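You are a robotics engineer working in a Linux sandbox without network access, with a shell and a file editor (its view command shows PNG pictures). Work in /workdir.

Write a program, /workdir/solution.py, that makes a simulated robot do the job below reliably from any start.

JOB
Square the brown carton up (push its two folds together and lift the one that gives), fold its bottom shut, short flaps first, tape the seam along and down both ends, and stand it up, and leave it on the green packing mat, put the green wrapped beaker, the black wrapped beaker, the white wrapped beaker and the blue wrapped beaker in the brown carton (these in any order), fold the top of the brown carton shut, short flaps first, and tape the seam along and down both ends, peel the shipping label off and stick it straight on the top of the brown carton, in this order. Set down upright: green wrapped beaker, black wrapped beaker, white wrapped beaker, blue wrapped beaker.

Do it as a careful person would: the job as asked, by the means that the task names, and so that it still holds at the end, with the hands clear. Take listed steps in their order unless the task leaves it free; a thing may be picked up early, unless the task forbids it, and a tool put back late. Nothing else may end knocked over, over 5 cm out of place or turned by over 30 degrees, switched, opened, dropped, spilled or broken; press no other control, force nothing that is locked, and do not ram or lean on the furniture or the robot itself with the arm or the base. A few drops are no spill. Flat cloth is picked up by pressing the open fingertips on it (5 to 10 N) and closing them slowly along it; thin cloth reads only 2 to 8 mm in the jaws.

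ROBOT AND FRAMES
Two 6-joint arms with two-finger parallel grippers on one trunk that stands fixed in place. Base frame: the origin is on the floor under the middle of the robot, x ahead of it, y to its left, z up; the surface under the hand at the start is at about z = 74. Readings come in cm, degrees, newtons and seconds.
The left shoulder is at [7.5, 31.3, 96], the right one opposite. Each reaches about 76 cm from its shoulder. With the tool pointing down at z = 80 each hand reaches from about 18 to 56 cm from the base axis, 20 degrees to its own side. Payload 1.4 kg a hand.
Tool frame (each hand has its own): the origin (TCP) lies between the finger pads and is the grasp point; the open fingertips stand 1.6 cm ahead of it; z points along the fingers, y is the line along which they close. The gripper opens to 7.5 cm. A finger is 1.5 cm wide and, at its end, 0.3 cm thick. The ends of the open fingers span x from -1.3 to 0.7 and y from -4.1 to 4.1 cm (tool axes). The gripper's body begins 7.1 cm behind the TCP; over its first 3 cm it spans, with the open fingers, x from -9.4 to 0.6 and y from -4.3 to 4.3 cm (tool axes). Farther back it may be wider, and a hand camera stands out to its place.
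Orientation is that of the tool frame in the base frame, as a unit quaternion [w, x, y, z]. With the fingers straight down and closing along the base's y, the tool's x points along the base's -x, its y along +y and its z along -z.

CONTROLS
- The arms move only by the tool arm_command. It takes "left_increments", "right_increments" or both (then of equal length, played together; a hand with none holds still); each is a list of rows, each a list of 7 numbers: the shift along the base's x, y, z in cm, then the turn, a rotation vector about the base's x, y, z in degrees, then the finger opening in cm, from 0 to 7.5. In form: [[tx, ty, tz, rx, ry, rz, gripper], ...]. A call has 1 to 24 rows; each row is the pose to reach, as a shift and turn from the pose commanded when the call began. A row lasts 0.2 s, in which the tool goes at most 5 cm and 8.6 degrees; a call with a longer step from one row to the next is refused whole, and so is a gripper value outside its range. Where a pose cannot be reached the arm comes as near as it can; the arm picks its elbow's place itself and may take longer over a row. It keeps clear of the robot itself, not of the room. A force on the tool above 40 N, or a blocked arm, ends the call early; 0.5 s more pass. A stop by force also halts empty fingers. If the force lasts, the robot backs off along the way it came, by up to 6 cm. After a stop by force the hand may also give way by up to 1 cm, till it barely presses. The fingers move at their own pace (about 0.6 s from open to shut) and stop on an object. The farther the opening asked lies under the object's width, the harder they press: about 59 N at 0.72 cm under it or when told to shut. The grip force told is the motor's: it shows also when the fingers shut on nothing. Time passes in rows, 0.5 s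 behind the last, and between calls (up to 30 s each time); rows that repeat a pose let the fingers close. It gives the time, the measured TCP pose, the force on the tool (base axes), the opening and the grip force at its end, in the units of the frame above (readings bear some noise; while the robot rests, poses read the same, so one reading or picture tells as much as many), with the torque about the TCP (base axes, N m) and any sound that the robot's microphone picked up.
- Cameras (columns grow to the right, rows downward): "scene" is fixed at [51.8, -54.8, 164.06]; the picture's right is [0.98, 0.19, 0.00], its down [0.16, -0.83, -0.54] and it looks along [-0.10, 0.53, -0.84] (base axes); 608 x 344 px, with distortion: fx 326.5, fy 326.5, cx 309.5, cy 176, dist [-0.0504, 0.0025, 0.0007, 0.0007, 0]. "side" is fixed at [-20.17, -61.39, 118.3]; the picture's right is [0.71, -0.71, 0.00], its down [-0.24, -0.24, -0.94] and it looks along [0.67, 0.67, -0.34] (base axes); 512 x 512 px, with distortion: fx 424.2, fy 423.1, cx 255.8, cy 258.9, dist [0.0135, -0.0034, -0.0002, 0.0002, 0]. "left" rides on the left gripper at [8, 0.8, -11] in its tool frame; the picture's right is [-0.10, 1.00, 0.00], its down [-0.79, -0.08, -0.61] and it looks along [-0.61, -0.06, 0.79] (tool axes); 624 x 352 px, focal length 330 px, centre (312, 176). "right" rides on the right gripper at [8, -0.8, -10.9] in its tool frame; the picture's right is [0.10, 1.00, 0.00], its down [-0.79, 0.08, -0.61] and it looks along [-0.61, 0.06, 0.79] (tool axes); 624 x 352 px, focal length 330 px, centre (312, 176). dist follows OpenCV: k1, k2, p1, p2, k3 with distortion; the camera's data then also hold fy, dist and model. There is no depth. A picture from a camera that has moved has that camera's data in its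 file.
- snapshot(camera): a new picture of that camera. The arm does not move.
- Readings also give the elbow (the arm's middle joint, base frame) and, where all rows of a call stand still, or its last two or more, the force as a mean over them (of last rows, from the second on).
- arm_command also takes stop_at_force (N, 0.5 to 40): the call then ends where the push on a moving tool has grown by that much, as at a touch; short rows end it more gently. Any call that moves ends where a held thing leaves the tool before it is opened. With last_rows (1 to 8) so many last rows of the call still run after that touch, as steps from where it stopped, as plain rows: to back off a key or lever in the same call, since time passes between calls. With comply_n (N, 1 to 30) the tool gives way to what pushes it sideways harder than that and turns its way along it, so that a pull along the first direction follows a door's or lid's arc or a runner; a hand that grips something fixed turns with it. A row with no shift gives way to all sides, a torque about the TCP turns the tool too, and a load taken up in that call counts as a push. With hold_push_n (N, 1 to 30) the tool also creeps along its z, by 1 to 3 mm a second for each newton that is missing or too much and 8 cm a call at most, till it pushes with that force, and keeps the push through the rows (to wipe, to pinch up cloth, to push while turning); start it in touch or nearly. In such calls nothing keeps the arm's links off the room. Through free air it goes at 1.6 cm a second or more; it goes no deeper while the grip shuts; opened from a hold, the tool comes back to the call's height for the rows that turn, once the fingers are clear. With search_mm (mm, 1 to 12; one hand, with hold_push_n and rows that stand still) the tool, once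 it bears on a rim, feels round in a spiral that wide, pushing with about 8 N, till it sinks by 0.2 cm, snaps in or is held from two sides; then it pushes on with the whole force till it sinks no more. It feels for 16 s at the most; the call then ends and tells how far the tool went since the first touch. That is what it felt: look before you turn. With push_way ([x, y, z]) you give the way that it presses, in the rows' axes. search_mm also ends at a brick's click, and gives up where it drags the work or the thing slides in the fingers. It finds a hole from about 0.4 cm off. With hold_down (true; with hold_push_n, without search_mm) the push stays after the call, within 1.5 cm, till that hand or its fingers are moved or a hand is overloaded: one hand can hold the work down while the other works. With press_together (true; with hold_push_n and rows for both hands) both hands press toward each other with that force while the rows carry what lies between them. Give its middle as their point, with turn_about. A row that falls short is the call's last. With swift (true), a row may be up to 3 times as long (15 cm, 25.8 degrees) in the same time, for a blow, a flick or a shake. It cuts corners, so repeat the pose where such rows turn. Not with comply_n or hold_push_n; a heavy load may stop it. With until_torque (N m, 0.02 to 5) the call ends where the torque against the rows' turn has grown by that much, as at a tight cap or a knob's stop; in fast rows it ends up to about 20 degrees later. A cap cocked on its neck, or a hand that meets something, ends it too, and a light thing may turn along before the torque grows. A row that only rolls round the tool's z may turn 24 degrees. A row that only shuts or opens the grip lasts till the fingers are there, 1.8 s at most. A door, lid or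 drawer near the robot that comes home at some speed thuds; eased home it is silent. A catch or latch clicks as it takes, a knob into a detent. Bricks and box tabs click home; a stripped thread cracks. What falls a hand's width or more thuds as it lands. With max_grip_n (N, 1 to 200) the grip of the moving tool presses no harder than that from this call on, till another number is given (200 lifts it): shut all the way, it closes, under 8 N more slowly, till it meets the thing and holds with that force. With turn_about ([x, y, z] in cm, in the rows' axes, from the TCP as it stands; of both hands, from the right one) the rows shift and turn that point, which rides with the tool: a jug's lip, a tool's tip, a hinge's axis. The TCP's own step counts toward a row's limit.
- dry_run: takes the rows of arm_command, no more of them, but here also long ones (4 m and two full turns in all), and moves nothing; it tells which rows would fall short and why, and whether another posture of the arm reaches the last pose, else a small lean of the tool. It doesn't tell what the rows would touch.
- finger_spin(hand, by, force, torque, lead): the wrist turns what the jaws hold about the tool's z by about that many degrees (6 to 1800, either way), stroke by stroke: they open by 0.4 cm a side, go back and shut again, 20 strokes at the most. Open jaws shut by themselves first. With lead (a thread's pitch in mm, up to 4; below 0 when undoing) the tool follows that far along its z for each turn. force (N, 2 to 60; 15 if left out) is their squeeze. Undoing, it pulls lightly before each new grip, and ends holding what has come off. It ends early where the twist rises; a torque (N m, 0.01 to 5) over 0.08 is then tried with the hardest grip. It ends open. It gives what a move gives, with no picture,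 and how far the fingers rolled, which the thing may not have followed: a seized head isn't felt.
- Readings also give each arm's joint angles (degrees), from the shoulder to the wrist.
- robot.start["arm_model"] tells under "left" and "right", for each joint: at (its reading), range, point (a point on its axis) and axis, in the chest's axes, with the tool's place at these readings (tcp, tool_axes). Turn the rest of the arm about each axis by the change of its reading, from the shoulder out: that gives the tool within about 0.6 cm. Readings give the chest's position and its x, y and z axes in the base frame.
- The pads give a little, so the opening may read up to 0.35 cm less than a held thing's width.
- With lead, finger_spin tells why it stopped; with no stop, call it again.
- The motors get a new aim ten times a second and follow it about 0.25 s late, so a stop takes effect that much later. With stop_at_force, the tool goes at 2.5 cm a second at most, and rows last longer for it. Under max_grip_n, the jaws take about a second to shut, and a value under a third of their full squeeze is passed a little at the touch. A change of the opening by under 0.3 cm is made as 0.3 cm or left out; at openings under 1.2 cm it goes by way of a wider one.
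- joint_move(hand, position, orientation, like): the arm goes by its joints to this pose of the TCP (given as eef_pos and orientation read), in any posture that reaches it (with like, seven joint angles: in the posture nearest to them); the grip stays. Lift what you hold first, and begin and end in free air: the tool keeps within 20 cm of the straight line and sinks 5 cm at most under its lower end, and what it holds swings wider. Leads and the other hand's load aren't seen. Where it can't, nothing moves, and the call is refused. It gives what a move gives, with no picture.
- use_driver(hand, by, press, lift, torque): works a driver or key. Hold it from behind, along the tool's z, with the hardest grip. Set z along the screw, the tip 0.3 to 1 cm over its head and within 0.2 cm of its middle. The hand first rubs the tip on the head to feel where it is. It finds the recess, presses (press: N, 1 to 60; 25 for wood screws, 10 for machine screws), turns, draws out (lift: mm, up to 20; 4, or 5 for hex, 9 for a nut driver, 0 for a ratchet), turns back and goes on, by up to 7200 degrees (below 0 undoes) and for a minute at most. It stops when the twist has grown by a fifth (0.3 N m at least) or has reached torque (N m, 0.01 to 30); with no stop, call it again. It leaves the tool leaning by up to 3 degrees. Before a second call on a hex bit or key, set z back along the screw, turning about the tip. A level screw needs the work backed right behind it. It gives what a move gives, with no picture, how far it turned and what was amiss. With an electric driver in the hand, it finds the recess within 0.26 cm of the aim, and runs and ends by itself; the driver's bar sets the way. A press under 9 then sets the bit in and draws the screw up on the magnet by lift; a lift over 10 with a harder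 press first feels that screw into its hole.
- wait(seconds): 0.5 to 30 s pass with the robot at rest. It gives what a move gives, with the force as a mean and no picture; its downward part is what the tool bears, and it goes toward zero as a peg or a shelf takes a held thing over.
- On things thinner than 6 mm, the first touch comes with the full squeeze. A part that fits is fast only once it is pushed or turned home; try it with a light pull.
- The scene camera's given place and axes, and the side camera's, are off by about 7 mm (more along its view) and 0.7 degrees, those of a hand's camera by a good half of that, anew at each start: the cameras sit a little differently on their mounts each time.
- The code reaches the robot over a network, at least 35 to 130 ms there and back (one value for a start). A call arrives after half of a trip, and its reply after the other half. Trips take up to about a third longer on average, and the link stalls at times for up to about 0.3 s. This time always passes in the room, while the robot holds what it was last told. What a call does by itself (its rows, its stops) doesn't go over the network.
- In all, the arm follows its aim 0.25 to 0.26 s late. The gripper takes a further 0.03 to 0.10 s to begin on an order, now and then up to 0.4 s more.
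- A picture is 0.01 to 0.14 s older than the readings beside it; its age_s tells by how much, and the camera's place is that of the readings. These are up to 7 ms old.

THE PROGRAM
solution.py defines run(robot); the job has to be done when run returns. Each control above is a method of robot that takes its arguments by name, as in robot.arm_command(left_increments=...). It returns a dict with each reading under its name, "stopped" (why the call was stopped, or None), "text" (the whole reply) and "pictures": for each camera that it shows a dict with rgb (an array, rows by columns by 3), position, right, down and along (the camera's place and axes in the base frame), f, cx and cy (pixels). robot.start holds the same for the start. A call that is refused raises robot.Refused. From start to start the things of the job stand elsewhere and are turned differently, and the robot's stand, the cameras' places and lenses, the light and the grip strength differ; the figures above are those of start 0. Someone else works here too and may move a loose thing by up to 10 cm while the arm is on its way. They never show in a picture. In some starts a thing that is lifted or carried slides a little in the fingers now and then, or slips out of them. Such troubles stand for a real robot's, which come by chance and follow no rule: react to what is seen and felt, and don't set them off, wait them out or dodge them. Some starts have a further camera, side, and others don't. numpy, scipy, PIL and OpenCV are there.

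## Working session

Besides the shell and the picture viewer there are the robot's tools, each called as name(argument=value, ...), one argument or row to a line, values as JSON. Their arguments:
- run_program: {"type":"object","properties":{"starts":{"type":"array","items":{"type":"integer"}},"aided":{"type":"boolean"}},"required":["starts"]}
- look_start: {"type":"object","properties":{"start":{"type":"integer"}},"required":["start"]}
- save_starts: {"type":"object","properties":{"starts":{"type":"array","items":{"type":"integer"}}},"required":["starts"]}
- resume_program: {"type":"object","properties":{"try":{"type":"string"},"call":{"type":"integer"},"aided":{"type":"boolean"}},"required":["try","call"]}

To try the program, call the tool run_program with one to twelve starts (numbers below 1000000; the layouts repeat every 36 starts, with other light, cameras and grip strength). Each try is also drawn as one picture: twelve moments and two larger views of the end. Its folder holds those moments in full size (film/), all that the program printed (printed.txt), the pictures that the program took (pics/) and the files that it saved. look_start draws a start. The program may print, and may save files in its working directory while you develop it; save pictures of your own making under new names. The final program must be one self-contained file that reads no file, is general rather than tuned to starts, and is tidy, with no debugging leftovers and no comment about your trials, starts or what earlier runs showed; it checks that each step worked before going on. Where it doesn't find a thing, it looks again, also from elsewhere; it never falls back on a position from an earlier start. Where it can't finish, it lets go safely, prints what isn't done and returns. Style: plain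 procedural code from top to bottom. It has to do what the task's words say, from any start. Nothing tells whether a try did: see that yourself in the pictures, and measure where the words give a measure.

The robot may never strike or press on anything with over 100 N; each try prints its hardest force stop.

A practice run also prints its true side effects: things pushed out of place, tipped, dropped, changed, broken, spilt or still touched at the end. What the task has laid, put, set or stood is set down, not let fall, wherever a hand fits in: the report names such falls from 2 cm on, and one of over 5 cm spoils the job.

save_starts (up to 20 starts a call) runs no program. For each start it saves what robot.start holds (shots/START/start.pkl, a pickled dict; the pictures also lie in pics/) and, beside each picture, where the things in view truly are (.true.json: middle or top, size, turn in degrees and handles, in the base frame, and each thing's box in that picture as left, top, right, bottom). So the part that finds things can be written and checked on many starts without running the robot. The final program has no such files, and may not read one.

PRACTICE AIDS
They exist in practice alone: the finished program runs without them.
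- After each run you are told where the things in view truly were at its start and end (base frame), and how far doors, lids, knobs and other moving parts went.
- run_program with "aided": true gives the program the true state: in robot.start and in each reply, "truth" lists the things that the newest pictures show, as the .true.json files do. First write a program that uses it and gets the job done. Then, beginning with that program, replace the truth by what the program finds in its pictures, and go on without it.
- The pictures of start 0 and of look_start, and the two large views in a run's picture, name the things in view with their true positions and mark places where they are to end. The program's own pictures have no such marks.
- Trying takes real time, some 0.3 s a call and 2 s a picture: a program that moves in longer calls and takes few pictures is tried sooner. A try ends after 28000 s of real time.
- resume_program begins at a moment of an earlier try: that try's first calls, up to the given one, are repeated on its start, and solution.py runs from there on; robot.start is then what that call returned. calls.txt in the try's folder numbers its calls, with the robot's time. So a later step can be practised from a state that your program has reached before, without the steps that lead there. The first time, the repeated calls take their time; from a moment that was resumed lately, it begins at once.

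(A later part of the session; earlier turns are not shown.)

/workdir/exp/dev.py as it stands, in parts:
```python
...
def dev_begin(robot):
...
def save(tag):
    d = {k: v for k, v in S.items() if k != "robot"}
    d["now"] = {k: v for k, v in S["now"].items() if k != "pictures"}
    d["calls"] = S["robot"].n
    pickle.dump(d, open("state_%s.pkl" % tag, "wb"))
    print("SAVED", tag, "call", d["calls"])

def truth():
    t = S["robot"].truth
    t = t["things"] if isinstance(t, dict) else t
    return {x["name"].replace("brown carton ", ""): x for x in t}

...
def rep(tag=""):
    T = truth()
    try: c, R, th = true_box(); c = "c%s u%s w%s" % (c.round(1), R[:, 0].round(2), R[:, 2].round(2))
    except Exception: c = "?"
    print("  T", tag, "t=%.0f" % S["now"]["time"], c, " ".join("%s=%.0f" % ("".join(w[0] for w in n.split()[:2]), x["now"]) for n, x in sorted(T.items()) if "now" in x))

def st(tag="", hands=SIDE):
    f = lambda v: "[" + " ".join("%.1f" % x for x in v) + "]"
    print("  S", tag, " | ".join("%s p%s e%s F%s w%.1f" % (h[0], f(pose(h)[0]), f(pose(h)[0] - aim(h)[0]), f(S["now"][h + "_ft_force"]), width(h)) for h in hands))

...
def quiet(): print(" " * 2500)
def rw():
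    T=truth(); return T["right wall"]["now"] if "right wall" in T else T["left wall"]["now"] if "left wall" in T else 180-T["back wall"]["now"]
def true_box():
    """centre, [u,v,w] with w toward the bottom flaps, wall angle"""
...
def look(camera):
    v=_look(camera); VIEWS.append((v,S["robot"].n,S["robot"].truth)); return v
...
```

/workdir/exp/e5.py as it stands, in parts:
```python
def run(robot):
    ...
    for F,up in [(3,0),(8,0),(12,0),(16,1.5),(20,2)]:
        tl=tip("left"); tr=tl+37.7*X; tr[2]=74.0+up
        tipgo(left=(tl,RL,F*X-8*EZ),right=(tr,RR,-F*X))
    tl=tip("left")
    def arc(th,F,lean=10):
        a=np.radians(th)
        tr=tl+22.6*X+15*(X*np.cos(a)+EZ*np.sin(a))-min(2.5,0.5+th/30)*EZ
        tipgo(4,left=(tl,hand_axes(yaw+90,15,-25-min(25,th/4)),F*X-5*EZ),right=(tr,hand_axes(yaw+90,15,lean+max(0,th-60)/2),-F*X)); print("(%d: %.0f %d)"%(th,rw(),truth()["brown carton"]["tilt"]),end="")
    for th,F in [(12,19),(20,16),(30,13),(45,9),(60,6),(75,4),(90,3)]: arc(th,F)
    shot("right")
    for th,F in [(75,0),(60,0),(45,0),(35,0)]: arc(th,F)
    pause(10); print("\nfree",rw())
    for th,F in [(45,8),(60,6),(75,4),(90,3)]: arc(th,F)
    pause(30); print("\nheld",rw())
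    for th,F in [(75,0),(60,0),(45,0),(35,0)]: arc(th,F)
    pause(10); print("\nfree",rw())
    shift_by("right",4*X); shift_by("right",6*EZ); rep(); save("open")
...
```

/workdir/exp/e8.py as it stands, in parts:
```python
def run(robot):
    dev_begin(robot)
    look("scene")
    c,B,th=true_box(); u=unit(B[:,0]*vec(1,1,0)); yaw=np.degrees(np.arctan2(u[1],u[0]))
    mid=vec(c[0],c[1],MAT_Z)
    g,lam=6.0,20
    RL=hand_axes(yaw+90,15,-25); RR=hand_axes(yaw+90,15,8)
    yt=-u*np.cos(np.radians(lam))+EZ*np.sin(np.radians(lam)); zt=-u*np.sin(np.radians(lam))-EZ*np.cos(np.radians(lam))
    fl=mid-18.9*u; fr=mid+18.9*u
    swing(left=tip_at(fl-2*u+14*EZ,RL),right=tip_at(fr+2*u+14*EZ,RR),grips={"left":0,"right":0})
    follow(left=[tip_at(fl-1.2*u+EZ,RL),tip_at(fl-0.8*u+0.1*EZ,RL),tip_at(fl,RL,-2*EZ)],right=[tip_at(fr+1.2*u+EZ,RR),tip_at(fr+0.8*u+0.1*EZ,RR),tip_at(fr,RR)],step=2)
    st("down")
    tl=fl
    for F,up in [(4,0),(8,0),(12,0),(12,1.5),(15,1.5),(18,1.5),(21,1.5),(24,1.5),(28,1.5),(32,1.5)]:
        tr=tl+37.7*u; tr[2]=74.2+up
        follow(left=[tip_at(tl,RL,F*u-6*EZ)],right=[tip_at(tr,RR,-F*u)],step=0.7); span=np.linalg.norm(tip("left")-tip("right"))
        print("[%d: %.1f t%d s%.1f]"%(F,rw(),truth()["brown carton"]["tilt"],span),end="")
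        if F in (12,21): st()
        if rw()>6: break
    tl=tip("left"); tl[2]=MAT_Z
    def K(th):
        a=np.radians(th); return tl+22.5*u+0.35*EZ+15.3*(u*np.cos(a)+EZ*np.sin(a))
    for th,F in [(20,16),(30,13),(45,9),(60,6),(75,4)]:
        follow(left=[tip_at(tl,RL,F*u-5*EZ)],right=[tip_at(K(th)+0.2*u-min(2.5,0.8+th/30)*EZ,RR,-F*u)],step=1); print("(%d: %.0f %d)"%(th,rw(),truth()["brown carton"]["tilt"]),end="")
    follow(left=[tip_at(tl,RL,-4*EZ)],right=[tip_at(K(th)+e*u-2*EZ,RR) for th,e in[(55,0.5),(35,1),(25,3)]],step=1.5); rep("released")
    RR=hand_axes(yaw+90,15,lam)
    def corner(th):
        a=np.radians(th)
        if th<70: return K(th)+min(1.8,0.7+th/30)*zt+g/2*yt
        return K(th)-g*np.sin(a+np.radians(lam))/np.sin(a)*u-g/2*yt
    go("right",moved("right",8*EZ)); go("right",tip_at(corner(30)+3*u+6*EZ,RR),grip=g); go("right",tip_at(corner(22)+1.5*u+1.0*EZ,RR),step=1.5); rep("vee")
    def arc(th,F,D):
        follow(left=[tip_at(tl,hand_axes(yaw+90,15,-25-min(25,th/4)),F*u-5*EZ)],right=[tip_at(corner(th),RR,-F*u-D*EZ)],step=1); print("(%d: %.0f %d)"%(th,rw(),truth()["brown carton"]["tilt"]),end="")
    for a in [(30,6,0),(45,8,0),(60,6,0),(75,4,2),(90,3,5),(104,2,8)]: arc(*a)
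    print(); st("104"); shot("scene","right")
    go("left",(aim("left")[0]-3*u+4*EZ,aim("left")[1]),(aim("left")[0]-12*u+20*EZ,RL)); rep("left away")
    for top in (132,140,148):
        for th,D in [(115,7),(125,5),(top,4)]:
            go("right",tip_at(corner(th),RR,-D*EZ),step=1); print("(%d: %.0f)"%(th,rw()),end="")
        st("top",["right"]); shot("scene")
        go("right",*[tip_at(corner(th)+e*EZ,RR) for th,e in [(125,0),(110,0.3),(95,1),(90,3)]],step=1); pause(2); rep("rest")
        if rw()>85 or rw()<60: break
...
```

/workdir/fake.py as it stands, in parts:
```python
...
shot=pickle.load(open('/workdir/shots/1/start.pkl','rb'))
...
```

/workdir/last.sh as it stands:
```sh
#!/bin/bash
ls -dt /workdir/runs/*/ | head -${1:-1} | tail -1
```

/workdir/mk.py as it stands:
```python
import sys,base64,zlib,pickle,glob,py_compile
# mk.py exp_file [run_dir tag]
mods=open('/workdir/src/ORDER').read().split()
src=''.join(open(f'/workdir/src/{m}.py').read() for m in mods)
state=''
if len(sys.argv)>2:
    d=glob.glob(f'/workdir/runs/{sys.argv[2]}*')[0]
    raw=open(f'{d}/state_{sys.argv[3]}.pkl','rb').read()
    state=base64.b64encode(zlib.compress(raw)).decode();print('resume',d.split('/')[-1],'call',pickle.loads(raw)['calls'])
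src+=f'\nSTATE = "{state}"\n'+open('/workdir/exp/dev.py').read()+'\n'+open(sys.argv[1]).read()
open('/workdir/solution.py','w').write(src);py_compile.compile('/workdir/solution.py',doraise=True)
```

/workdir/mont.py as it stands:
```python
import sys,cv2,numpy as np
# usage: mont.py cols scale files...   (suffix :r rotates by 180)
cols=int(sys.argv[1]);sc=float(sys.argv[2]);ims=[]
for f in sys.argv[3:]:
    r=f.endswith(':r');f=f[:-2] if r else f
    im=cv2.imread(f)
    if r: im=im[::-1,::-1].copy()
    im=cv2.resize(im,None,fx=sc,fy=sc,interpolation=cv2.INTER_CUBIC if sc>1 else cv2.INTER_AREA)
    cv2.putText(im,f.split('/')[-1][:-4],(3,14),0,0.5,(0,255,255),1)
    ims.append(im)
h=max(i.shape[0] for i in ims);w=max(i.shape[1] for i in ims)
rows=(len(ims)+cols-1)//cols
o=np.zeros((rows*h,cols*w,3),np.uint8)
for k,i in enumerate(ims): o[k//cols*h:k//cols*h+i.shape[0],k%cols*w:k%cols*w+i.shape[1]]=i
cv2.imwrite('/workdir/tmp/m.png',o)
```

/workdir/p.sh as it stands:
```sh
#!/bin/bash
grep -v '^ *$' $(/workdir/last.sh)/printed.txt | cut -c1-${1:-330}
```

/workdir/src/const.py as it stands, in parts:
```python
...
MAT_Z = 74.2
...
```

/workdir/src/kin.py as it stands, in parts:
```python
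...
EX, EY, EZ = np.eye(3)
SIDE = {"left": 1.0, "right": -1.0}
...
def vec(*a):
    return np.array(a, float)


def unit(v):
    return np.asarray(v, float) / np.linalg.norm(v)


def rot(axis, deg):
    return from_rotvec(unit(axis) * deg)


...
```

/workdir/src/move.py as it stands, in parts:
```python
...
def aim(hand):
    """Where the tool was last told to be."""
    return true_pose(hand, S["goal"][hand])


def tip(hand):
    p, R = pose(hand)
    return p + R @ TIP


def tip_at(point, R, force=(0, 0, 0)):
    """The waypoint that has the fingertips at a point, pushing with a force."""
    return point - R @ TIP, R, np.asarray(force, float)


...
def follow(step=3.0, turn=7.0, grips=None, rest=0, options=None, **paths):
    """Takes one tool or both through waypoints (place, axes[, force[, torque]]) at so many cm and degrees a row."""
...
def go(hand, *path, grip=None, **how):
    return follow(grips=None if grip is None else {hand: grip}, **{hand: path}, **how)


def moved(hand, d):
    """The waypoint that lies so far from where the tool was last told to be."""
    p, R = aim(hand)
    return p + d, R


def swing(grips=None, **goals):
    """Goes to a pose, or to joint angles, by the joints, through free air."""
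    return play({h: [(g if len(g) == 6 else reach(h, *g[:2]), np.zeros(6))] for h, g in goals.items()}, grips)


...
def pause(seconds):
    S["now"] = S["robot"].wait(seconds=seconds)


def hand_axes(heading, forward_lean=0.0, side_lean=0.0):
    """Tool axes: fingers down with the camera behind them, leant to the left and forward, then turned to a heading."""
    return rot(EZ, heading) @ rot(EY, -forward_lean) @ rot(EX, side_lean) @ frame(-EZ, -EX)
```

```bash
cd /workdir && python3 - <<'E'
s=open('exp/e8.py').read()
s=s.replace("g,lam=6.0,20","g,lam=7.0,22")
s=s.replace("min(1.8,0.7+th/30)*zt","2.3*zt")
s=s.replace("(60,6),(75,4)]:","(60,6),(75,4),(90,3)]:").replace("[(55,0.5),(35,1),(25,3)]","[(70,0.5),(50,0.5),(35,1),(30,3)]")
s=s.replace("tip_at(corner(30)+3*u+6*EZ,RR)","tip_at(corner(30)+4*u+6*EZ,RR)").replace("corner(22)+1.5*u+1.0*EZ","corner(30)+3*u")
s=s.replace("[(30,6,0),(45,8,0)","[(30,0,0),(31,6,0),(45,8,0)")
open('exp/e8.py','w').write(s)
E
python3 mk.py exp/e8.py 008 cal && python3 fake.py
```

```text
resume 008_start1 call 52
fake ok
```

resume_program(
  try="008_start1",
  call=52,
  aided=true,
)

```text
start 1: the program ran to its end; ended at 140 s after 42 calls; force stops 0; side effects: none; picture: runs/024_start1/film.png
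truly, at the start (base frame, cm): brown carton middle [45.6, -1.2, 74.4], turned -87.0 degrees; green packing mat top [42.5, -5.0, 74.2], turned -90.0 degrees; green wrapped beaker middle [39.5, 22.9, 77.6], turned 113.0 degrees; brown carton inside top [41.1, -1.4, 82.0], turned -87.0 degrees; black wrapped beaker middle [30.7, 34.4, 77.6], turned -84.0 degrees; white wrapped beaker middle [49.7, 40.9, 77.6], turned -169.0 degrees; blue wrapped beaker middle [38.9, 33.4, 77.6], turned 131.0 degrees; shipping label middle [60.2, 26.6, 81.5], turned -99.0 degrees; brown carton left bottom flap middle [37.0, 2.0, 75.0], turned to 0.0 degrees (shut 90.0, open 0.0); brown carton front bottom flap middle [36.7, -1.6, 74.4], turned to 0.0 degrees (shut 90.0, open 0.0); brown carton left wall middle [45.4, 2.3, 75.0], turned to 2.0 degrees (shut 90.0, open 0.0); brown carton back bottom flap middle [37.4, -16.5, 75.3], turned to 0.0 degrees (shut 90.0, open 0.0); brown carton back wall middle [46.3, -16.1, 75.3], turned to 178.0 degrees (shut 90.0, open 0.0); brown carton left top flap middle [53.9, 2.7, 75.0], turned to 0.0 degrees (shut 90.0, open 0.0); brown carton front top flap middle [54.5, -0.8, 74.4], turned to 0.0 degrees (shut 90.0, open 0.0); brown carton right wall middle [46.5, -19.7, 74.6], turned to 2.0 degrees (shut 90.0, open 0.0)
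truly, at the end (base frame, cm): brown carton middle [45.8, 5.1, 74.4], turned -91.0 degrees; green packing mat top [42.5, -5.0, 74.2], turned -90.0 degrees; green wrapped beaker middle [39.6, 23.3, 77.6], turned 110.0 degrees; brown carton inside top [41.4, 5.2, 82.0], turned -91.0 degrees; black wrapped beaker middle [30.7, 34.4, 77.6], turned -84.0 degrees; white wrapped beaker middle [49.7, 40.9, 77.6], turned -169.0 degrees; blue wrapped beaker middle [38.9, 33.4, 77.6], turned 131.0 degrees; shipping label middle [60.2, 26.6, 81.5], turned -99.0 degrees; brown carton back wall middle [45.6, -6.4, 84.4], turned to 140.0 degrees (shut 90.0, open 0.0); brown carton back bottom flap middle [36.7, -6.2, 84.4], turned to 0.0 degrees (shut 90.0, open 0.0); brown carton back top flap middle [54.5, -6.6, 84.4], turned to 0.0 degrees (shut 90.0, open 0.0); brown carton right wall middle [45.5, -11.8, 79.2], turned to 40.0 degrees (shut 90.0, open 0.0); brown carton left wall middle [45.9, 10.5, 79.5], turned to 40.0 degrees (shut 90.0, open 0.0); brown carton left bottom flap middle [37.4, 10.6, 79.5], turned to 0.0 degrees (shut 90.0, open 0.0); brown carton right bottom flap middle [37.0, -11.6, 79.2], turned to -0.0 degrees (shut 90.0, open 0.0); brown carton right top flap middle [54.0, -11.9, 79.2], turned to -0.0 degrees (shut 90.0, open 0.0)
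truly, parts that move: brown carton left bottom flap turns from 90 (shut) to 0 (open) degrees: 0 at the start, 0 to 0 on the way, 0 at the end; brown carton front bottom flap turns from 90 (shut) to 0 (open) degrees: 0 at the start, 0 to 0.9 on the way, 0.9 at the end; brown carton left wall turns from 90 (shut) to 0 (open) degrees: 2 at the start, 2 to 115.9 on the way, 40 at the end; brown carton back bottom flap turns from 90 (shut) to 0 (open) degrees: 0 at the start, 0 to 0 on the way, 0 at the end; brown carton back wall turns from 90 (shut) to 0 (open) degrees: 178 at the start, 49 to 178 on the way, 140 at the end; brown carton left top flap turns from 90 (shut) to 0 (open) degrees: 0 at the start, 0 to 1.1 on the way, 1.1 at the end; brown carton front top flap turns from 90 (shut) to 0 (open) degrees: 0 at the start, 0 to 0 on the way, 0 at the end; brown carton right wall turns from 90 (shut) to 0 (open) degrees: 2 at the start, 2 to 131 on the way, 40 at the end
```

```bash
cd /workdir && ./p.sh | tail -n +5
```

```text
  T vee t=104 c[45.9 -6.9 78.6] u[ 0.04 -1.   -0.  ] w[-1.   -0.04  0.  ] bb=0 bw=148 lb=0 lt=1 lw=32 rb=-0 rt=-0 rw=32
(30: 32 0)(31: 36 0)(45: 55 0)(60: 69 0)(75: 78 1)(90: 90 1)(104: 106 1)
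  S 104 l p[45.0 12.0 75.4] e[0.0 0.4 0.1] F[-1.7 1.8 7.2] w0.0 | r p[45.3 -5.8 89.2] e[-0.4 0.7 -0.4] F[-0.5 0.0 3.4] w7.0
  T left away t=116 c[45.4  1.5 81.8] u[ 0.03 -1.    0.  ] w[-1.   -0.03 -0.  ] bb=0 bt=0 bw=75 fb=1 lw=105 rb=-0 rt=-0 rw=105
(115: 116)(125: 125)(132: 131)  S top r p[45.5 -1.3 85.9] e[0.0 0.3 -0.2] F[-1.2 -0.6 2.1] w7.0
  T rest t=125 c[45.5 -2.6 81.7] u[ 0.04 -1.    0.  ] w[-1.   -0.04  0.  ] bb=0 bt=0 bw=106 lb=0 lw=74 rb=-0 rt=-0 rw=74
(115: 38)(125: 34)(140: 24)  S top r p[45.0 -2.1 83.2] e[-0.4 -1.2 -1.4] F[-1.6 -0.7 0.7] w7.0
  T rest t=139 c[45.7 -0.7 79.4] u[-0.02 -1.   -0.  ] w[-1.    0.02 -0.  ] bb=0 bt=0 bw=140 lb=0 lw=40 rb=-0 rt=-0 rw=40
  T end t=140 c[45.7 -0.7 79.4] u[-0.02 -1.   -0.  ] w[-1.    0.02 -0.  ] bb=0 bt=0 bw=140 lb=0 lw=40 rb=-0 rt=-0 rw=40
SAVED square call 94
```

```bash
cd /workdir
cat > exp/e8.py <<'E'
def run(robot):
    dev_begin(robot)
    look("scene")
    c,B,th=true_box(); u=unit(B[:,0]*vec(1,1,0)); yaw=np.degrees(np.arctan2(u[1],u[0]))
    mid=vec(c[0],c[1],MAT_Z)
    g,lam=7.0,22
    RL=hand_axes(yaw+90,15,-21); RR=hand_axes(yaw+90,15,8)
    yt=-u*np.cos(np.radians(lam))+EZ*np.sin(np.radians(lam)); zt=-u*np.sin(np.radians(lam))-EZ*np.cos(np.radians(lam))
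    fl=mid-18.9*u; fr=mid+18.9*u
    swing(left=tip_at(fl-2*u+14*EZ,RL),right=tip_at(fr+2*u+14*EZ,RR),grips={"left":0,"right":0})
    follow(left=[tip_at(fl-1.2*u+EZ,RL),tip_at(fl-0.8*u+0.1*EZ,RL),tip_at(fl,RL,-2*EZ)],right=[tip_at(fr+1.2*u+EZ,RR),tip_at(fr+0.8*u+0.1*EZ,RR),tip_at(fr,RR)],step=2)
    tl=fl
    for F,up in [(10,0),(13,1.5),(16,1.5),(19,1.5),(22,1.5),(25,1.5),(28,1.5),(32,1.5)]:
        tr=tl+37.7*u; tr[2]=74.2+up
        follow(left=[tip_at(tl,RL,F*u-6*EZ)],right=[tip_at(tr,RR,-F*u)],step=0.7); span=np.linalg.norm(tip("left")-tip("right"))
        print("[%d: %.1f t%d s%.1f]"%(F,rw(),truth()["brown carton"]["tilt"],span),end="")
        if rw()>6: break
    def A(th): return fl+u*7.5*(1-np.cos(np.radians(min(th,90))))
    def K(th,at=None):
        a=np.radians(th); return A(th if at is None else at)+22.5*u+0.35*EZ+15.3*(u*np.cos(a)+EZ*np.sin(a))
    def L(th): return hand_axes(yaw+90,15,-max(21,th-60))
    for th,F in [(20,16),(30,13),(45,9),(60,6),(75,4),(90,3)]:
        follow(left=[tip_at(A(th),L(th),F*u-3*EZ)],right=[tip_at(K(th)+0.2*u-min(2.5,0.8+th/30)*EZ,RR,-F*u)],step=1); print("(%d: %.0f %d)"%(th,rw(),truth()["brown carton"]["tilt"]),end="")
    RL=L(90); tl=A(90)
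    follow(left=[tip_at(tl,RL,-4*EZ)],right=[tip_at(K(th,90)+e*u-2*EZ,RR) for th,e in[(70,0.5),(50,0.5),(35,1),(30,3)]],step=1.5); rep("released")
    RR=hand_axes(yaw+90,15,lam)
    def corner(th):
        a=np.radians(th)
        if th<70: return K(th,90)+2.3*zt+g/2*yt
        return K(th,90)-g*np.sin(a+np.radians(lam))/np.sin(a)*u-g/2*yt
    go("right",moved("right",8*EZ)); go("right",tip_at(corner(30)+4*u+6*EZ,RR),grip=g); go("right",tip_at(corner(30)+3*u,RR),step=1.5); rep("vee")
    def arc(th,F,D):
        follow(left=[tip_at(tl,RL,F*u-5*EZ)],right=[tip_at(corner(th),RR,-F*u-D*EZ)],step=1); print("(%d: %.0f %d)"%(th,rw(),truth()["brown carton"]["tilt"]),end="")
    for a in [(30,0,0),(31,4,0),(45,5,0),(60,4,0),(75,3,3),(91,2,10)]: arc(*a)
    print(); st("90"); shot("scene","right")
    go("left",(aim("left")[0]-2*u+4*EZ,aim("left")[1]),(aim("left")[0]-10*u+20*EZ,RL)); rep("left away")
    top=148
    for th,F,D in [(100,1,10),(115,0,8),(130,0,6),(top,0,5)]:
        go("right",tip_at(corner(th),RR,-F*u-D*EZ),step=1); print("(%d: %.0f)"%(th,rw()),end="")
    st("top",["right"]); shot("scene")
    go("right",*[tip_at(corner(th)+e*EZ,RR) for th,e in [(130,0),(110,0.3),(95,1),(90,3)]],step=1); rep("rest"); pause(20); rep("rest")
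    go("right",moved("right",6*EZ)); rep("end"); save("square")
    quiet()
E
python3 mk.py exp/e8.py 008 cal && python3 fake.py
```

```text
resume 008_start1 call 52
fake ok
```

resume_program(
  try="008_start1",
  call=52,
  aided=true,
)

```text
start 1: the program ran to its end; ended at 143 s after 33 calls; force stops 2, the hardest at 47 N; side effects: none; picture: runs/025_start1/film.png
truly, at the start (base frame, cm): brown carton middle [45.6, -1.2, 74.4], turned -87.0 degrees; green packing mat top [42.5, -5.0, 74.2], turned -90.0 degrees; green wrapped beaker middle [39.5, 22.9, 77.6], turned 113.0 degrees; brown carton inside top [41.1, -1.4, 82.0], turned -87.0 degrees; black wrapped beaker middle [30.7, 34.4, 77.6], turned -84.0 degrees; white wrapped beaker middle [49.7, 40.9, 77.6], turned -169.0 degrees; blue wrapped beaker middle [38.9, 33.4, 77.6], turned 131.0 degrees; shipping label middle [60.2, 26.6, 81.5], turned -99.0 degrees; brown carton left bottom flap middle [37.0, 2.0, 75.0], turned to 0.0 degrees (shut 90.0, open 0.0); brown carton front bottom flap middle [36.7, -1.6, 74.4], turned to 0.0 degrees (shut 90.0, open 0.0); brown carton left wall middle [45.4, 2.3, 75.0], turned to 2.0 degrees (shut 90.0, open 0.0); brown carton back bottom flap middle [37.4, -16.5, 75.3], turned to 0.0 degrees (shut 90.0, open 0.0); brown carton back wall middle [46.3, -16.1, 75.3], turned to 178.0 degrees (shut 90.0, open 0.0); brown carton left top flap middle [53.9, 2.7, 75.0], turned to 0.0 degrees (shut 90.0, open 0.0); brown carton front top flap middle [54.5, -0.8, 74.4], turned to 0.0 degrees (shut 90.0, open 0.0); brown carton right wall middle [46.5, -19.7, 74.6], turned to 2.0 degrees (shut 90.0, open 0.0)
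truly, at the end (base frame, cm): brown carton middle [46.0, -6.6, 74.4], turned -88.0 degrees; green packing mat top [42.5, -5.0, 74.2], turned -90.0 degrees; green wrapped beaker middle [39.5, 22.9, 77.6], turned 113.0 degrees; brown carton inside top [41.5, -6.8, 82.0], turned -88.0 degrees; black wrapped beaker middle [30.7, 34.4, 77.6], turned -84.0 degrees; white wrapped beaker middle [49.7, 40.9, 77.6], turned -169.0 degrees; blue wrapped beaker middle [38.9, 33.4, 77.6], turned 131.0 degrees; shipping label middle [60.2, 26.6, 81.5], turned -99.0 degrees; brown carton back wall middle [46.6, -21.1, 78.5], turned to 165.4 degrees (shut 90.0, open 0.0); brown carton back bottom flap middle [37.7, -21.5, 78.5], turned to 0.0 degrees (shut 90.0, open 0.0); brown carton back top flap middle [55.4, -20.7, 78.5], turned to 0.0 degrees (shut 90.0, open 0.0); brown carton right wall middle [46.7, -24.9, 76.3], turned to 14.6 degrees (shut 90.0, open 0.0); brown carton left wall middle [45.8, -2.8, 76.6], turned to 14.6 degrees (shut 90.0, open 0.0); brown carton right bottom flap middle [38.2, -25.2, 76.3], turned to -0.1 degrees (shut 90.0, open 0.0); brown carton right top flap middle [55.2, -24.5, 76.3], turned to -0.1 degrees (shut 90.0, open 0.0); brown carton left bottom flap middle [37.3, -3.2, 76.6], turned to 0.0 degrees (shut 90.0, open 0.0)
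truly, parts that move: brown carton left bottom flap turns from 90 (shut) to 0 (open) degrees: 0 at the start, 0 to 0 on the way, 0 at the end; brown carton front bottom flap turns from 90 (shut) to 0 (open) degrees: 0 at the start, 0 to 0 on the way, 0 at the end; brown carton left wall turns from 90 (shut) to 0 (open) degrees: 2 at the start, 2 to 57.9 on the way, 14.6 at the end; brown carton back bottom flap turns from 90 (shut) to 0 (open) degrees: 0 at the start, 0 to 0 on the way, 0 at the end; brown carton back wall turns from 90 (shut) to 0 (open) degrees: 178 at the start, 122.1 to 178 on the way, 165.4 at the end; brown carton left top flap turns from 90 (shut) to 0 (open) degrees: 0 at the start, 0 to 0 on the way, 0 at the end; brown carton front top flap turns from 90 (shut) to 0 (open) degrees: 0 at the start, 0 to 0 on the way, 0 at the end; brown carton right wall turns from 90 (shut) to 0 (open) degrees: 2 at the start, 2 to 57.9 on the way, 14.6 at the end
```

```bash
cd /workdir && ./p.sh
```

```text
[10: 2.0 t0 s36.6][13: 2.6 t2 s36.5][16: 8.3 t0 s36.3](20: 19 0)(30: 27 0)(45: 38 0)(60: 44 2)(75: 48 3)(90: 58 1)  T released t=98 c[46.  -8.3 76.5] u[ 0.05 -1.   -0.  ] w[-1.   -0.05 -0.  ] fb=0 ft=0 lb=-0 lt=-0 lw=15 rb=-0 rw=15
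  T vee t=102 c[46.  -8.3 76.5] u[ 0.05 -1.   -0.  ] w[-1.   -0.05 -0.  ] fb=0 ft=0 lb=-0 lt=-0 lw=15 rb=-0 rw=15
(30: 15 0)   #70 stopped in row 2 (left hand): the force on the tool passed its limit at 47 N (the readings are from after the stop); the commanded pose is now the measured one
(31: 15 0)   #71 stopped in row 7 (left hand): the force on the tool passed its limit at 40 N (the readings are from after the stop); the commanded pose is now the measured one
(45: 15 0)(60: 15 0)(75: 15 0)(91: 15 0)
  S 90 l p[45.3 5.4 75.7] e[-0.0 1.9 0.1] F[-1.6 8.8 13.6] w0.0 | r p[44.9 -17.0 86.9] e[-1.3 -0.2 -3.2] F[1.5 0.3 1.1] w7.0
  T left away t=112 c[ 46.3 -13.9  76.5] u[ 0.04 -1.    0.  ] w[-1.   -0.04  0.  ] bb=0 bt=0 bw=165 fb=0 lw=15 rb=-0 rt=-0 rw=15
(100: 15)(115: 15)(130: 15)(148: 15)  S top r p[45.1 -9.3 80.9] e[-0.7 -1.0 -1.9] F[0.0 0.4 1.0] w7.0
  T rest t=122 c[ 46.3 -13.9  76.5] u[ 0.04 -1.    0.  ] w[-1.   -0.04  0.  ] bb=0 bt=0 bw=165 fb=0 lw=15 rb=-0 rt=-0 rw=15
  T rest t=142 c[ 46.3 -13.9  76.5] u[ 0.04 -1.    0.  ] w[-1.   -0.04  0.  ] bb=0 bt=0 bw=165 fb=0 lw=15 rb=-0 rt=-0 rw=15
  T end t=143 c[ 46.3 -13.9  76.4] u[ 0.04 -1.    0.  ] w[-1.   -0.04 -0.  ] bb=0 bt=0 bw=165 lb=0 lw=15 rb=-0 rt=-0 rw=15
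SAVED square call 85
```

```bash
cd /workdir && python3 - <<'E'
s=open('exp/e8.py').read()
s=s.replace("return fl+u*7.5*(1-np.cos(np.radians(min(th,90))))","return anchor")
s=s.replace("    def A(th)","    anchor=tip('left')-0.04*F*u; anchor[2]=MAT_Z\n    def A(th)").replace("-max(21,th-60)","-max(21,th-62)")
open('exp/e8.py','w').write(s)
E
python3 mk.py exp/e8.py 008 cal && python3 fake.py
```

```text
resume 008_start1 call 52
fake ok
```

resume_program(
  try="008_start1",
  call=52,
  aided=true,
)

```text
start 1: the program ran to its end; ended at 144 s after 34 calls; force stops 0; side effects: none; picture: runs/026_start1/film.png
truly, at the start (base frame, cm): brown carton middle [45.6, -1.2, 74.4], turned -87.0 degrees; green packing mat top [42.5, -5.0, 74.2], turned -90.0 degrees; green wrapped beaker middle [39.5, 22.9, 77.6], turned 113.0 degrees; brown carton inside top [41.1, -1.4, 82.0], turned -87.0 degrees; black wrapped beaker middle [30.7, 34.4, 77.6], turned -84.0 degrees; white wrapped beaker middle [49.7, 40.9, 77.6], turned -169.0 degrees; blue wrapped beaker middle [38.9, 33.4, 77.6], turned 131.0 degrees; shipping label middle [60.2, 26.6, 81.5], turned -99.0 degrees; brown carton left bottom flap middle [37.0, 2.0, 75.0], turned to 0.0 degrees (shut 90.0, open 0.0); brown carton front bottom flap middle [36.7, -1.6, 74.4], turned to 0.0 degrees (shut 90.0, open 0.0); brown carton left wall middle [45.4, 2.3, 75.0], turned to 2.0 degrees (shut 90.0, open 0.0); brown carton back bottom flap middle [37.4, -16.5, 75.3], turned to 0.0 degrees (shut 90.0, open 0.0); brown carton back wall middle [46.3, -16.1, 75.3], turned to 178.0 degrees (shut 90.0, open 0.0); brown carton left top flap middle [53.9, 2.7, 75.0], turned to 0.0 degrees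 (shut 90.0, open 0.0); brown carton front top flap middle [54.5, -0.8, 74.4], turned to 0.0 degrees (shut 90.0, open 0.0); brown carton right wall middle [46.5, -19.7, 74.6], turned to 2.0 degrees (shut 90.0, open 0.0)
truly, at the end (base frame, cm): brown carton middle [45.6, -0.7, 74.4], turned -88.0 degrees; green packing mat top [42.5, -5.0, 74.2], turned -90.0 degrees; green wrapped beaker middle [39.5, 22.9, 77.6], turned 113.0 degrees; brown carton inside top [41.1, -0.8, 82.0], turned -88.0 degrees; black wrapped beaker middle [30.7, 34.4, 77.6], turned -84.0 degrees; white wrapped beaker middle [49.7, 40.9, 77.6], turned -169.0 degrees; blue wrapped beaker middle [38.9, 33.4, 77.6], turned 131.0 degrees; shipping label middle [60.2, 26.6, 81.5], turned -99.0 degrees; brown carton back wall middle [45.7, -2.8, 89.6], turned to 98.3 degrees (shut 90.0, open 0.0); brown carton back bottom flap middle [36.8, -3.1, 89.6], turned to 0.0 degrees (shut 90.0, open 0.0); brown carton back top flap middle [54.5, -2.5, 89.6], turned to 0.0 degrees (shut 90.0, open 0.0); brown carton right wall middle [46.0, -12.9, 82.0], turned to 81.7 degrees (shut 90.0, open 0.0); brown carton left wall middle [45.2, 9.4, 82.0], turned to 81.7 degrees (shut 90.0, open 0.0); brown carton left bottom flap middle [36.7, 9.1, 82.0], turned to 0.0 degrees (shut 90.0, open 0.0); brown carton right bottom flap middle [37.5, -13.2, 81.9], turned to -0.0 degrees (shut 90.0, open 0.0); brown carton right top flap middle [54.5, -12.6, 81.9], turned to -0.0 degrees (shut 90.0, open 0.0)
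truly, parts that move: brown carton left bottom flap turns from 90 (shut) to 0 (open) degrees: 0 at the start, 0 to 0 on the way, 0 at the end; brown carton front bottom flap turns from 90 (shut) to 0 (open) degrees: 0 at the start, 0 to 0.1 on the way, 0.1 at the end; brown carton left wall turns from 90 (shut) to 0 (open) degrees: 2 at the start, 2 to 118.5 on the way, 81.7 at the end; brown carton back bottom flap turns from 90 (shut) to 0 (open) degrees: 0 at the start, 0 to 0 on the way, 0 at the end; brown carton back wall turns from 90 (shut) to 0 (open) degrees: 178 at the start, 45 to 178 on the way, 98.3 at the end; brown carton left top flap turns from 90 (shut) to 0 (open) degrees: 0 at the start, 0 to 0.3 on the way, 0.3 at the end; brown carton front top flap turns from 90 (shut) to 0 (open) degrees: 0 at the start, 0 to 0 on the way, 0 at the end; brown carton right wall turns from 90 (shut) to 0 (open) degrees: 2 at the start, 2 to 135 on the way, 81.7 at the end
```

```bash
cd /workdir && ./p.sh
```

```text
[10: 2.0 t0 s36.7][13: 2.0 t2 s36.5][16: 3.5 t2 s36.3][19: 8.8 t0 s36.1](20: 19 0)(30: 29 0)(45: 44 0)(60: 58 0)(75: 76 1)(90: 93 1)  T released t=99 c[45.9 -6.9 78.8] u[ 0.04 -1.   -0.  ] w[-1.   -0.04 -0.  ] bw=146 fb=0 lb=0 lt=0 lw=34 rb=-0 rt=-0 rw=34
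  T vee t=103 c[45.9 -7.  78.7] u[ 0.04 -1.    0.  ] w[-1.   -0.04 -0.  ] bb=0 bw=147 lb=0 lt=0 lw=33 rb=-0 rt=-0 rw=33
(30: 31 0)(31: 34 0)(45: 52 0)(60: 67 0)(75: 78 0)(91: 91 1)
  S 90 l p[44.6 11.5 75.7] e[0.1 0.0 0.1] F[-0.8 1.6 6.3] w0.0 | r p[45.2 -9.1 89.8] e[-0.3 -0.2 -0.3] F[-1.6 -2.8 9.6] w7.1
  T left away t=113 c[45.6 -0.5 82.1] u[ 0.04 -1.   -0.  ] w[-1.   -0.04 -0.  ] bb=0 bt=0 bw=89 lb=0 lw=91 rb=-0 rt=-0 rw=91
(100: 101)(115: 118)(130: 133)(148: 135)  S top r p[45.0 -0.9 85.2] e[-0.1 -0.5 2.4] F[-4.3 -5.6 14.8] w7.0
  T rest t=122 c[45.6 -1.5 82. ] u[ 0.03 -1.    0.  ] w[-1.   -0.03 -0.  ] bb=0 bt=0 bw=96 lb=0 lw=84 rb=-0 rt=-0 rw=84
  T rest t=143 c[45.6 -1.7 82. ] u[ 0.03 -1.    0.  ] w[-1.   -0.03 -0.  ] bb=0 bt=0 bw=98 lb=0 lw=82 rb=-0 rt=-0 rw=82
  T end t=144 c[45.6 -1.7 82. ] u[ 0.03 -1.    0.  ] w[-1.   -0.03 -0.  ] bb=0 bt=0 bw=98 lb=0 lw=82 rb=-0 rt=-0 rw=82
SAVED square call 86
```

```bash
cd /workdir && cat > src/steps.py <<'E'


# ---------------------------------------------------------------- squaring and turning the carton

def heading_of(u):
    """The heading of hands that face a carton whose length runs along u, from left to right."""
    return float(np.degrees(np.arctan2(u[1], u[0]))) + 90


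def fold_corner(foot, u, angle):
    """The right fold, with the left one at foot and the walls at an angle."""
    a = np.radians(angle)
    return foot + 22.5 * u + 0.35 * EZ + 15.3 * (u * np.cos(a) + EZ * np.sin(a))


def push_folds(middle, u):
    """Pushes the folds of the flat carton together and lifts the right one. Returns where the left one is braced."""
    left, right = hand_axes(heading_of(u), 15, -21), hand_axes(heading_of(u), 15, 8)
    foot, far = middle - 18.9 * u, middle + 18.9 * u
    swing(left=tip_at(foot - 1.5 * u + 16 * EZ, left), right=tip_at(far + 1.5 * u + 16 * EZ, right), grips={"left": 0, "right": 0})
    follow(left=[tip_at(foot - 1.2 * u + EZ, left), tip_at(foot - 0.8 * u + 0.15 * EZ, left), tip_at(foot, left, -2 * EZ)],
           right=[tip_at(far + 1.2 * u + EZ, right), tip_at(far + 0.8 * u + 0.15 * EZ, right), tip_at(far, right)], step=2)
    follow(left=[tip_at(foot, left, 10 * u - 6 * EZ)], right=[tip_at(far, right, -10 * u)])
    for force, lift in ((14, 1.5), (17, 1.5), (20, 2), (20, 3.5), (16, 5.0)):
        follow(left=[tip_at(foot, left, force * u - 6 * EZ)], right=[tip_at(far + lift * EZ, right, -force * u)], step=0.7)
    foot = tip("left") - 0.6 * u
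    foot[2] = MAT_Z
    arc = ((30, 13), (45, 9), (60, 6), (75, 4), (90, 3))
    follow(left=[tip_at(foot, hand_axes(heading_of(u), 15, -max(21, a - 62)), f * u - 4 * EZ) for a, f in arc],
           right=[tip_at(fold_corner(foot, u, a) + 0.2 * u - min(2.5, 0.8 + a / 30) * EZ, right, -f * u) for a, f in arc], step=1)
    go("right", *[tip_at(fold_corner(foot, u, a) + out * u - 2 * EZ, right) for a, out in ((70, 0.5), (50, 0.5), (35, 1), (30, 3))], step=1.5)
    go("right", moved("right", 8 * EZ))
    return foot


def over_fold(foot, u, hold):
    """Takes the raised fold between the right hand's fingers and bends the walls well past square, so that they spring back to it."""
    jaws, lean = 7.0, np.radians(22)
    left, right = aim("left")[1], hand_axes(heading_of(u), 15, 22)
    across, along = -u * np.cos(lean) + EZ * np.sin(lean), -u * np.sin(lean) - EZ * np.cos(lean)

    def astride(angle):
        corner, a = fold_corner(foot, u, angle), np.radians(angle)
        if angle < 70:
            return corner + 2.3 * along + jaws / 2 * across
        return corner - jaws * np.sin(a + lean) / np.sin(a) * u - jaws / 2 * across

    go("right", tip_at(astride(30) + 4 * u + 6 * EZ, right), grip=jaws)
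    go("right", tip_at(astride(30) + 3 * u, right), tip_at(astride(30), right), step=1.5)
    arc = ((31, 4, 0), (45, 5, 0), (60, 4, 0), (75, 3, 3), (91, 2, 10))
    follow(left=[tip_at(foot, left, f * u - 5 * EZ) for _, f, _ in arc], right=[tip_at(astride(a), right, -f * u - d * EZ) for a, f, d in arc], step=1)
    go("left", moved("left", -u + 4 * EZ), moved("left", -8 * u + 20 * EZ))
    go("right", *[tip_at(astride(a), right, -f * u - d * EZ) for a, f, d in ((100, 1, 10), (115, 0, 8), (135, 0, 7))], step=1)
    pause(hold)
    go("right", *[tip_at(astride(a) + up * EZ, right) for a, up in ((125, 0), (110, 0.3), (95, 1), (90, 3), (90, 10))], step=1)


def turn_over(middle, u, reach_before, reach_after, goal, goal_u, squeeze=6.0):
    """Takes the carton between both hands by its end walls and turns its near side to the top.

    The reaches are from its middle to its underside, before and after; goal is the point of the mat under its middle in the end."""
    def hold(centre, heading, lean, gap=0.0, force=0.0):
        way = rot(EZ, heading) @ -EY
        return {h: tip_at(centre - s * (11.6 + gap) * way, hand_axes(heading, lean, -s * 36), s * force * way) for h, s in SIDE.items()}

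    def run(*holds, **how):
        return follow(**{h: [x[h] for x in holds] for h in SIDE}, **how)

    first, last = heading_of(u), heading_of(goal_u)
    swing(**hold(middle + 20 * EZ, first, 40, 5), grips={"left": 0, "right": 0})
    run(hold(middle + 8 * EZ, first, 68, 4), hold(middle, first, 68, 2.5))
    run(hold(middle, first, 68), hold(middle, first, 68, force=squeeze), step=1)
    yield "held"
    path = []
    for t in np.linspace(0, 1, 7):
        a = np.radians(90 * t)
        centre = middle + (goal - middle) * t
        centre[2] = MAT_Z + reach_before * np.cos(a) + reach_after * np.sin(a) + 2.0
        path.append(hold(centre, first + (last - first) * t, 68 - 90 * t, force=squeeze))
    run(*path, step=1.5, turn=4)
    yield "turned"
    centre = vec(goal[0], goal[1], MAT_Z + reach_after - 0.4)
    run(hold(centre, last, -22, force=squeeze), step=0.7)
    yield "down"
    run(hold(centre, last, -22), hold(centre, last, -22, 2.5), step=1)
    run(hold(centre + 5 * EZ, last, 0, 4), hold(centre + 16 * EZ, last, 20, 5))
E
echo "kin const move see calib steps" > src/ORDER
cat > exp/e9.py <<'E'
def run(robot):
    dev_begin(robot)
    look("scene")
    c,B,th=true_box(); u=unit(B[:,0]*vec(1,1,0))
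    foot=push_folds(vec(c[0],c[1],MAT_Z),u); rep("pushed")
    over_fold(foot,u,25); rep("folded"); pause(15); rep("rest"); save("square")
    c,B,th=true_box(); u=unit(B[:,0]*vec(1,1,0))
    for tag in turn_over(c,u,7.85,12.6,vec(43,-6,0),rot(EZ,-72)@EX): rep(tag); st()
    look("scene"); rep("stood"); save("stood")
    quiet()
E
python3 mk.py exp/e9.py 008 cal && python3 fake.py
```

```text
resume 008_start1 call 52
   LOW ROOM call 19 left 1 [ 28.  52. 141. -87.  81.  13.]
   LOW ROOM call 20 left 1 [ 33.  53. 137. -87.  82.  15.]Traceback (most recent call last):
  File "/workdir/fake.py", line 29, in <module>
    G['run'](Fake());print('fake ok')
    ~~~~~~~~^^^^^^^^
  File "solution.py", line 740, in run
    for tag in turn_over(c,u,7.85,12.6,vec(43,-6,0),rot(EZ,-72)@EX): rep(tag); st()
               ~~~~~~~~~^^^^^^^^^^^^^^^^^^^^^^^^^^^^^^^^^^^^^^^^^^^
  File "solution.py", line 638, in turn_over
    run(*path, step=1.5, turn=4)
    ~~~^^^^^^^^^^^^^^^^^^^^^^^^^
  File "solution.py", line 625, in run
    return follow(**{h: [x[h] for x in holds] for h in SIDE}, **how)
  File "solution.py", line 262, in follow
    tracks[h].append((reach(h, p0 + (p1 - p0) * t, from_rotvec(spins[h] * t) @ R0), push0 + (push1 - push0) * t))
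                      ~~~~~^^^^^^^^^^^^^^^^^^^^^^^^^^^^^^^^^^^^^^^^^^^^^^^^^^^^^^^
  File "solution.py", line 194, in reach
    raise Failed("a pose is out of the %s arm's reach" % hand)
Failed: a pose is out of the right arm's reach
```

resume_program(
  try="008_start1",
  call=52,
  aided=true,
)

```text
start 1: the program crashed; ended at 164 s after 23 calls; force stops 2, the hardest at 73 N; side effects: none; picture: runs/027_start1/film.png
truly, at the start (base frame, cm): brown carton middle [45.6, -1.2, 74.4], turned -87.0 degrees; green packing mat top [42.5, -5.0, 74.2], turned -90.0 degrees; green wrapped beaker middle [39.5, 22.9, 77.6], turned 113.0 degrees; brown carton inside top [41.1, -1.4, 82.0], turned -87.0 degrees; black wrapped beaker middle [30.7, 34.4, 77.6], turned -84.0 degrees; white wrapped beaker middle [49.7, 40.9, 77.6], turned -169.0 degrees; blue wrapped beaker middle [38.9, 33.4, 77.6], turned 131.0 degrees; shipping label middle [60.2, 26.6, 81.5], turned -99.0 degrees; brown carton left bottom flap middle [37.0, 2.0, 75.0], turned to 0.0 degrees (shut 90.0, open 0.0); brown carton front bottom flap middle [36.7, -1.6, 74.4], turned to 0.0 degrees (shut 90.0, open 0.0); brown carton left wall middle [45.4, 2.3, 75.0], turned to 2.0 degrees (shut 90.0, open 0.0); brown carton back bottom flap middle [37.4, -16.5, 75.3], turned to 0.0 degrees (shut 90.0, open 0.0); brown carton back wall middle [46.3, -16.1, 75.3], turned to 178.0 degrees (shut 90.0, open 0.0); brown carton left top flap middle [53.9, 2.7, 75.0], turned to 0.0 degrees (shut 90.0, open 0.0); brown carton front top flap middle [54.5, -0.8, 74.4], turned to 0.0 degrees (shut 90.0, open 0.0); brown carton right wall middle [46.5, -19.7, 74.6], turned to 2.0 degrees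 (shut 90.0, open 0.0)
truly, at the end (base frame, cm): brown carton middle [45.1, -4.8, 74.4], turned -84.0 degrees; green packing mat top [42.5, -5.0, 74.2], turned -90.0 degrees; green wrapped beaker middle [39.5, 22.9, 77.6], turned 113.0 degrees; brown carton inside top [40.6, -5.2, 82.0], turned -84.0 degrees; black wrapped beaker middle [30.7, 34.4, 77.6], turned -84.0 degrees; white wrapped beaker middle [49.7, 40.9, 77.6], turned -169.0 degrees; blue wrapped beaker middle [38.9, 33.4, 77.6], turned 131.0 degrees; shipping label middle [60.2, 26.6, 81.5], turned -99.0 degrees; brown carton right wall middle [46.9, -23.2, 74.6], turned to 2.0 degrees (shut 90.0, open 0.0); brown carton left wall middle [44.7, -1.3, 75.0], turned to 2.0 degrees (shut 90.0, open 0.0); brown carton back wall middle [46.6, -19.7, 75.3], turned to 178.0 degrees (shut 90.0, open 0.0); brown carton right bottom flap middle [38.5, -24.0, 74.6], turned to -0.0 degrees (shut 90.0, open 0.0); brown carton left bottom flap middle [36.3, -2.1, 75.0], turned to 0.0 degrees (shut 90.0, open 0.0); brown carton left top flap middle [53.2, -0.4, 75.0], turned to 0.0 degrees (shut 90.0, open 0.0); brown carton back bottom flap middle [37.7, -20.6, 75.3], turned to 0.0 degrees (shut 90.0, open 0.0); brown carton right top flap middle [55.4, -22.3, 74.6], turned to -0.0 degrees (shut 90.0, open 0.0)
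truly, parts that move: brown carton left bottom flap turns from 90 (shut) to 0 (open) degrees: 0 at the start, 0 to 0 on the way, 0 at the end; brown carton front bottom flap turns from 90 (shut) to 0 (open) degrees: 0 at the start, 0 to 0 on the way, 0 at the end; brown carton left wall turns from 90 (shut) to 0 (open) degrees: 2 at the start, 2 to 2 on the way, 2 at the end; brown carton back bottom flap turns from 90 (shut) to 0 (open) degrees: 0 at the start, 0 to 0 on the way, 0 at the end; brown carton back wall turns from 90 (shut) to 0 (open) degrees: 178 at the start, 178 to 178 on the way, 178 at the end; brown carton left top flap turns from 90 (shut) to 0 (open) degrees: 0 at the start, 0 to 0 on the way, 0 at the end; brown carton front top flap turns from 90 (shut) to 0 (open) degrees: 0 at the start, 0 to 0 on the way, 0 at the end; brown carton right wall turns from 90 (shut) to 0 (open) degrees: 2 at the start, 2 to 2 on the way, 2 at the end
  T pushed t=100 c[ 45.9 -12.3  74.8] u[ 0.1  -0.99 -0.  ] w[-0.99 -0.1   0.  ] fb=0 ft=0 lb=0 lt=0 lw=2 rb=-0 rw=2
  T folded t=143 c[ 45.8 -12.3  74.8] u[ 0.1  -0.99 -0.  ] w[-0.99 -0.1  -0.  ] bb=0 bt=0 bw=178 lb=0 lt=0 lw=2 rb=-0 rw=2
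  T rest t=158 c[ 45.8 -12.3  74.8] u[ 0.1  -0.99 -0.  ] w[-0.99 -0.1  -0.  ] bb=0 bt=0 bw=178 lb=0 lt=0 lw=2 rb=-0 rw=2
SAVED square call 72
   #74 stopped in row 8 (left hand): the force on the tool passed its limit at 73 N (the readings are from after the stop); the commanded pose is now the measured one
   #75 stopped in row 4 (left hand): the force on the tool passed its limit at 54 N (the readings are from after the stop); the commanded pose is now the measured one
  T held t=164 c[ 45.8 -12.2  74.8] u[ 0.1  -0.99 -0.  ] w[-0.99 -0.1   0.  ] bb=0 bw=178 lb=0 lt=0 lw=2 rb=-0 rt=-0 rw=2
  S  l p[43.2 3.2 80.5] e[0.0 0.0 0.0] F[0.1 0.3 1.3] w0.0 | r p[46.3 -27.7 79.0] e[0.0 0.0 0.0] F[-1.1 -0.8 1.6] w0.0
Traceback (most recent call last):
  File "solution.py", line 740, in run
    for tag in turn_over(c,u,7.85,12.6,vec(43,-6,0),rot(EZ,-72)@EX): rep(tag); st()
               ~~~~~~~~~^^^^^^^^^^^^^^^^^^^^^^^^^^^^^^^^^^^^^^^^^^^
  File "solution.py", line 638, in turn_over
    run(*path, step=1.5, turn=4)
    ~~~^^^^^^^^^^^^^^^^^^^^^^^^^
  File "solution.py", line 625, in run
    return follow(**{h: [x[h] for x in holds] for h in SIDE}, **how)
  File "solution.py", line 262, in follow
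    tracks[h].append((reach(h, p0 + (p1 - p0) * t, from_rotvec(spins[h] * t) @ R0), push0 + (push1 - push0) * t))
                      ~~~~~^^^^^^^^^^^^^^^^^^^^^^^^^^^^^^^^^^^^^^^^^^^^^^^^^^^^^^^
  File "solution.py", line 194, in reach
    raise Failed("a pose is out of the %s arm's reach" % hand)
<run_path>.Failed: a pose is out of the right arm's reach
```

```bash
cd /workdir && ./p.sh
```

```text
  T pushed t=100 c[ 45.9 -12.3  74.8] u[ 0.1  -0.99 -0.  ] w[-0.99 -0.1   0.  ] fb=0 ft=0 lb=0 lt=0 lw=2 rb=-0 rw=2
  T folded t=143 c[ 45.8 -12.3  74.8] u[ 0.1  -0.99 -0.  ] w[-0.99 -0.1  -0.  ] bb=0 bt=0 bw=178 lb=0 lt=0 lw=2 rb=-0 rw=2
  T rest t=158 c[ 45.8 -12.3  74.8] u[ 0.1  -0.99 -0.  ] w[-0.99 -0.1  -0.  ] bb=0 bt=0 bw=178 lb=0 lt=0 lw=2 rb=-0 rw=2
SAVED square call 72
   #74 stopped in row 8 (left hand): the force on the tool passed its limit at 73 N (the readings are from after the stop); the commanded pose is now the measured one
   #75 stopped in row 4 (left hand): the force on the tool passed its limit at 54 N (the readings are from after the stop); the commanded pose is now the measured one
  T held t=164 c[ 45.8 -12.2  74.8] u[ 0.1  -0.99 -0.  ] w[-0.99 -0.1   0.  ] bb=0 bw=178 lb=0 lt=0 lw=2 rb=-0 rt=-0 rw=2
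  S  l p[43.2 3.2 80.5] e[0.0 0.0 0.0] F[0.1 0.3 1.3] w0.0 | r p[46.3 -27.7 79.0] e[0.0 0.0 0.0] F[-1.1 -0.8 1.6] w0.0
Traceback (most recent call last):
  File "solution.py", line 740, in run
    for tag in turn_over(c,u,7.85,12.6,vec(43,-6,0),rot(EZ,-72)@EX): rep(tag); st()
               ~~~~~~~~~^^^^^^^^^^^^^^^^^^^^^^^^^^^^^^^^^^^^^^^^^^^
  File "solution.py", line 638, in turn_over
    run(*path, step=1.5, turn=4)
    ~~~^^^^^^^^^^^^^^^^^^^^^^^^^
  File "solution.py", line 625, in run
    return follow(**{h: [x[h] for x in holds] for h in SIDE}, **how)
  File "solution.py", line 262, in follow
    tracks[h].append((reach(h, p0 + (p1 - p0) * t, from_rotvec(spins[h] * t) @ R0), push0 + (push1 - push0) * t))
                      ~~~~~^^^^^^^^^^^^^^^^^^^^^^^^^^^^^^^^^^^^^^^^^^^^^^^^^^^^^^^
  File "solution.py", line 194, in reach
    raise Failed("a pose is out of the %s arm's reach" % hand)
<run_path>.Failed: a pose is out of the right arm's reach
```

```bash
cd /workdir && head -12 runs/027_start1/calls.txt | tr '\n' ';'; ls runs/027_start1/film; python3 mont.py 2 1.0 runs/027_start1/film/*0[0-3]*
```

```text
1 2.8 s arm_command;2 2.9 s snapshot;3 6.0 s arm_command;4 6.1 s snapshot;5 8.6 s arm_command;6 8.6 s snapshot;7 11.5 s arm_command;8 11.6 s snapshot;9 13.4 s arm_command;10 13.5 s snapshot;11 15.5 s arm_command;12 15.6 s snapshot;00_75s.png
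01_79s.png
02_84s.png
03_84s.png
04_89s.png
05_96s.png
06_101s.png
07_107s.png
08_138s.png
09_138s.png
10_158s.png
11_164s.png
```

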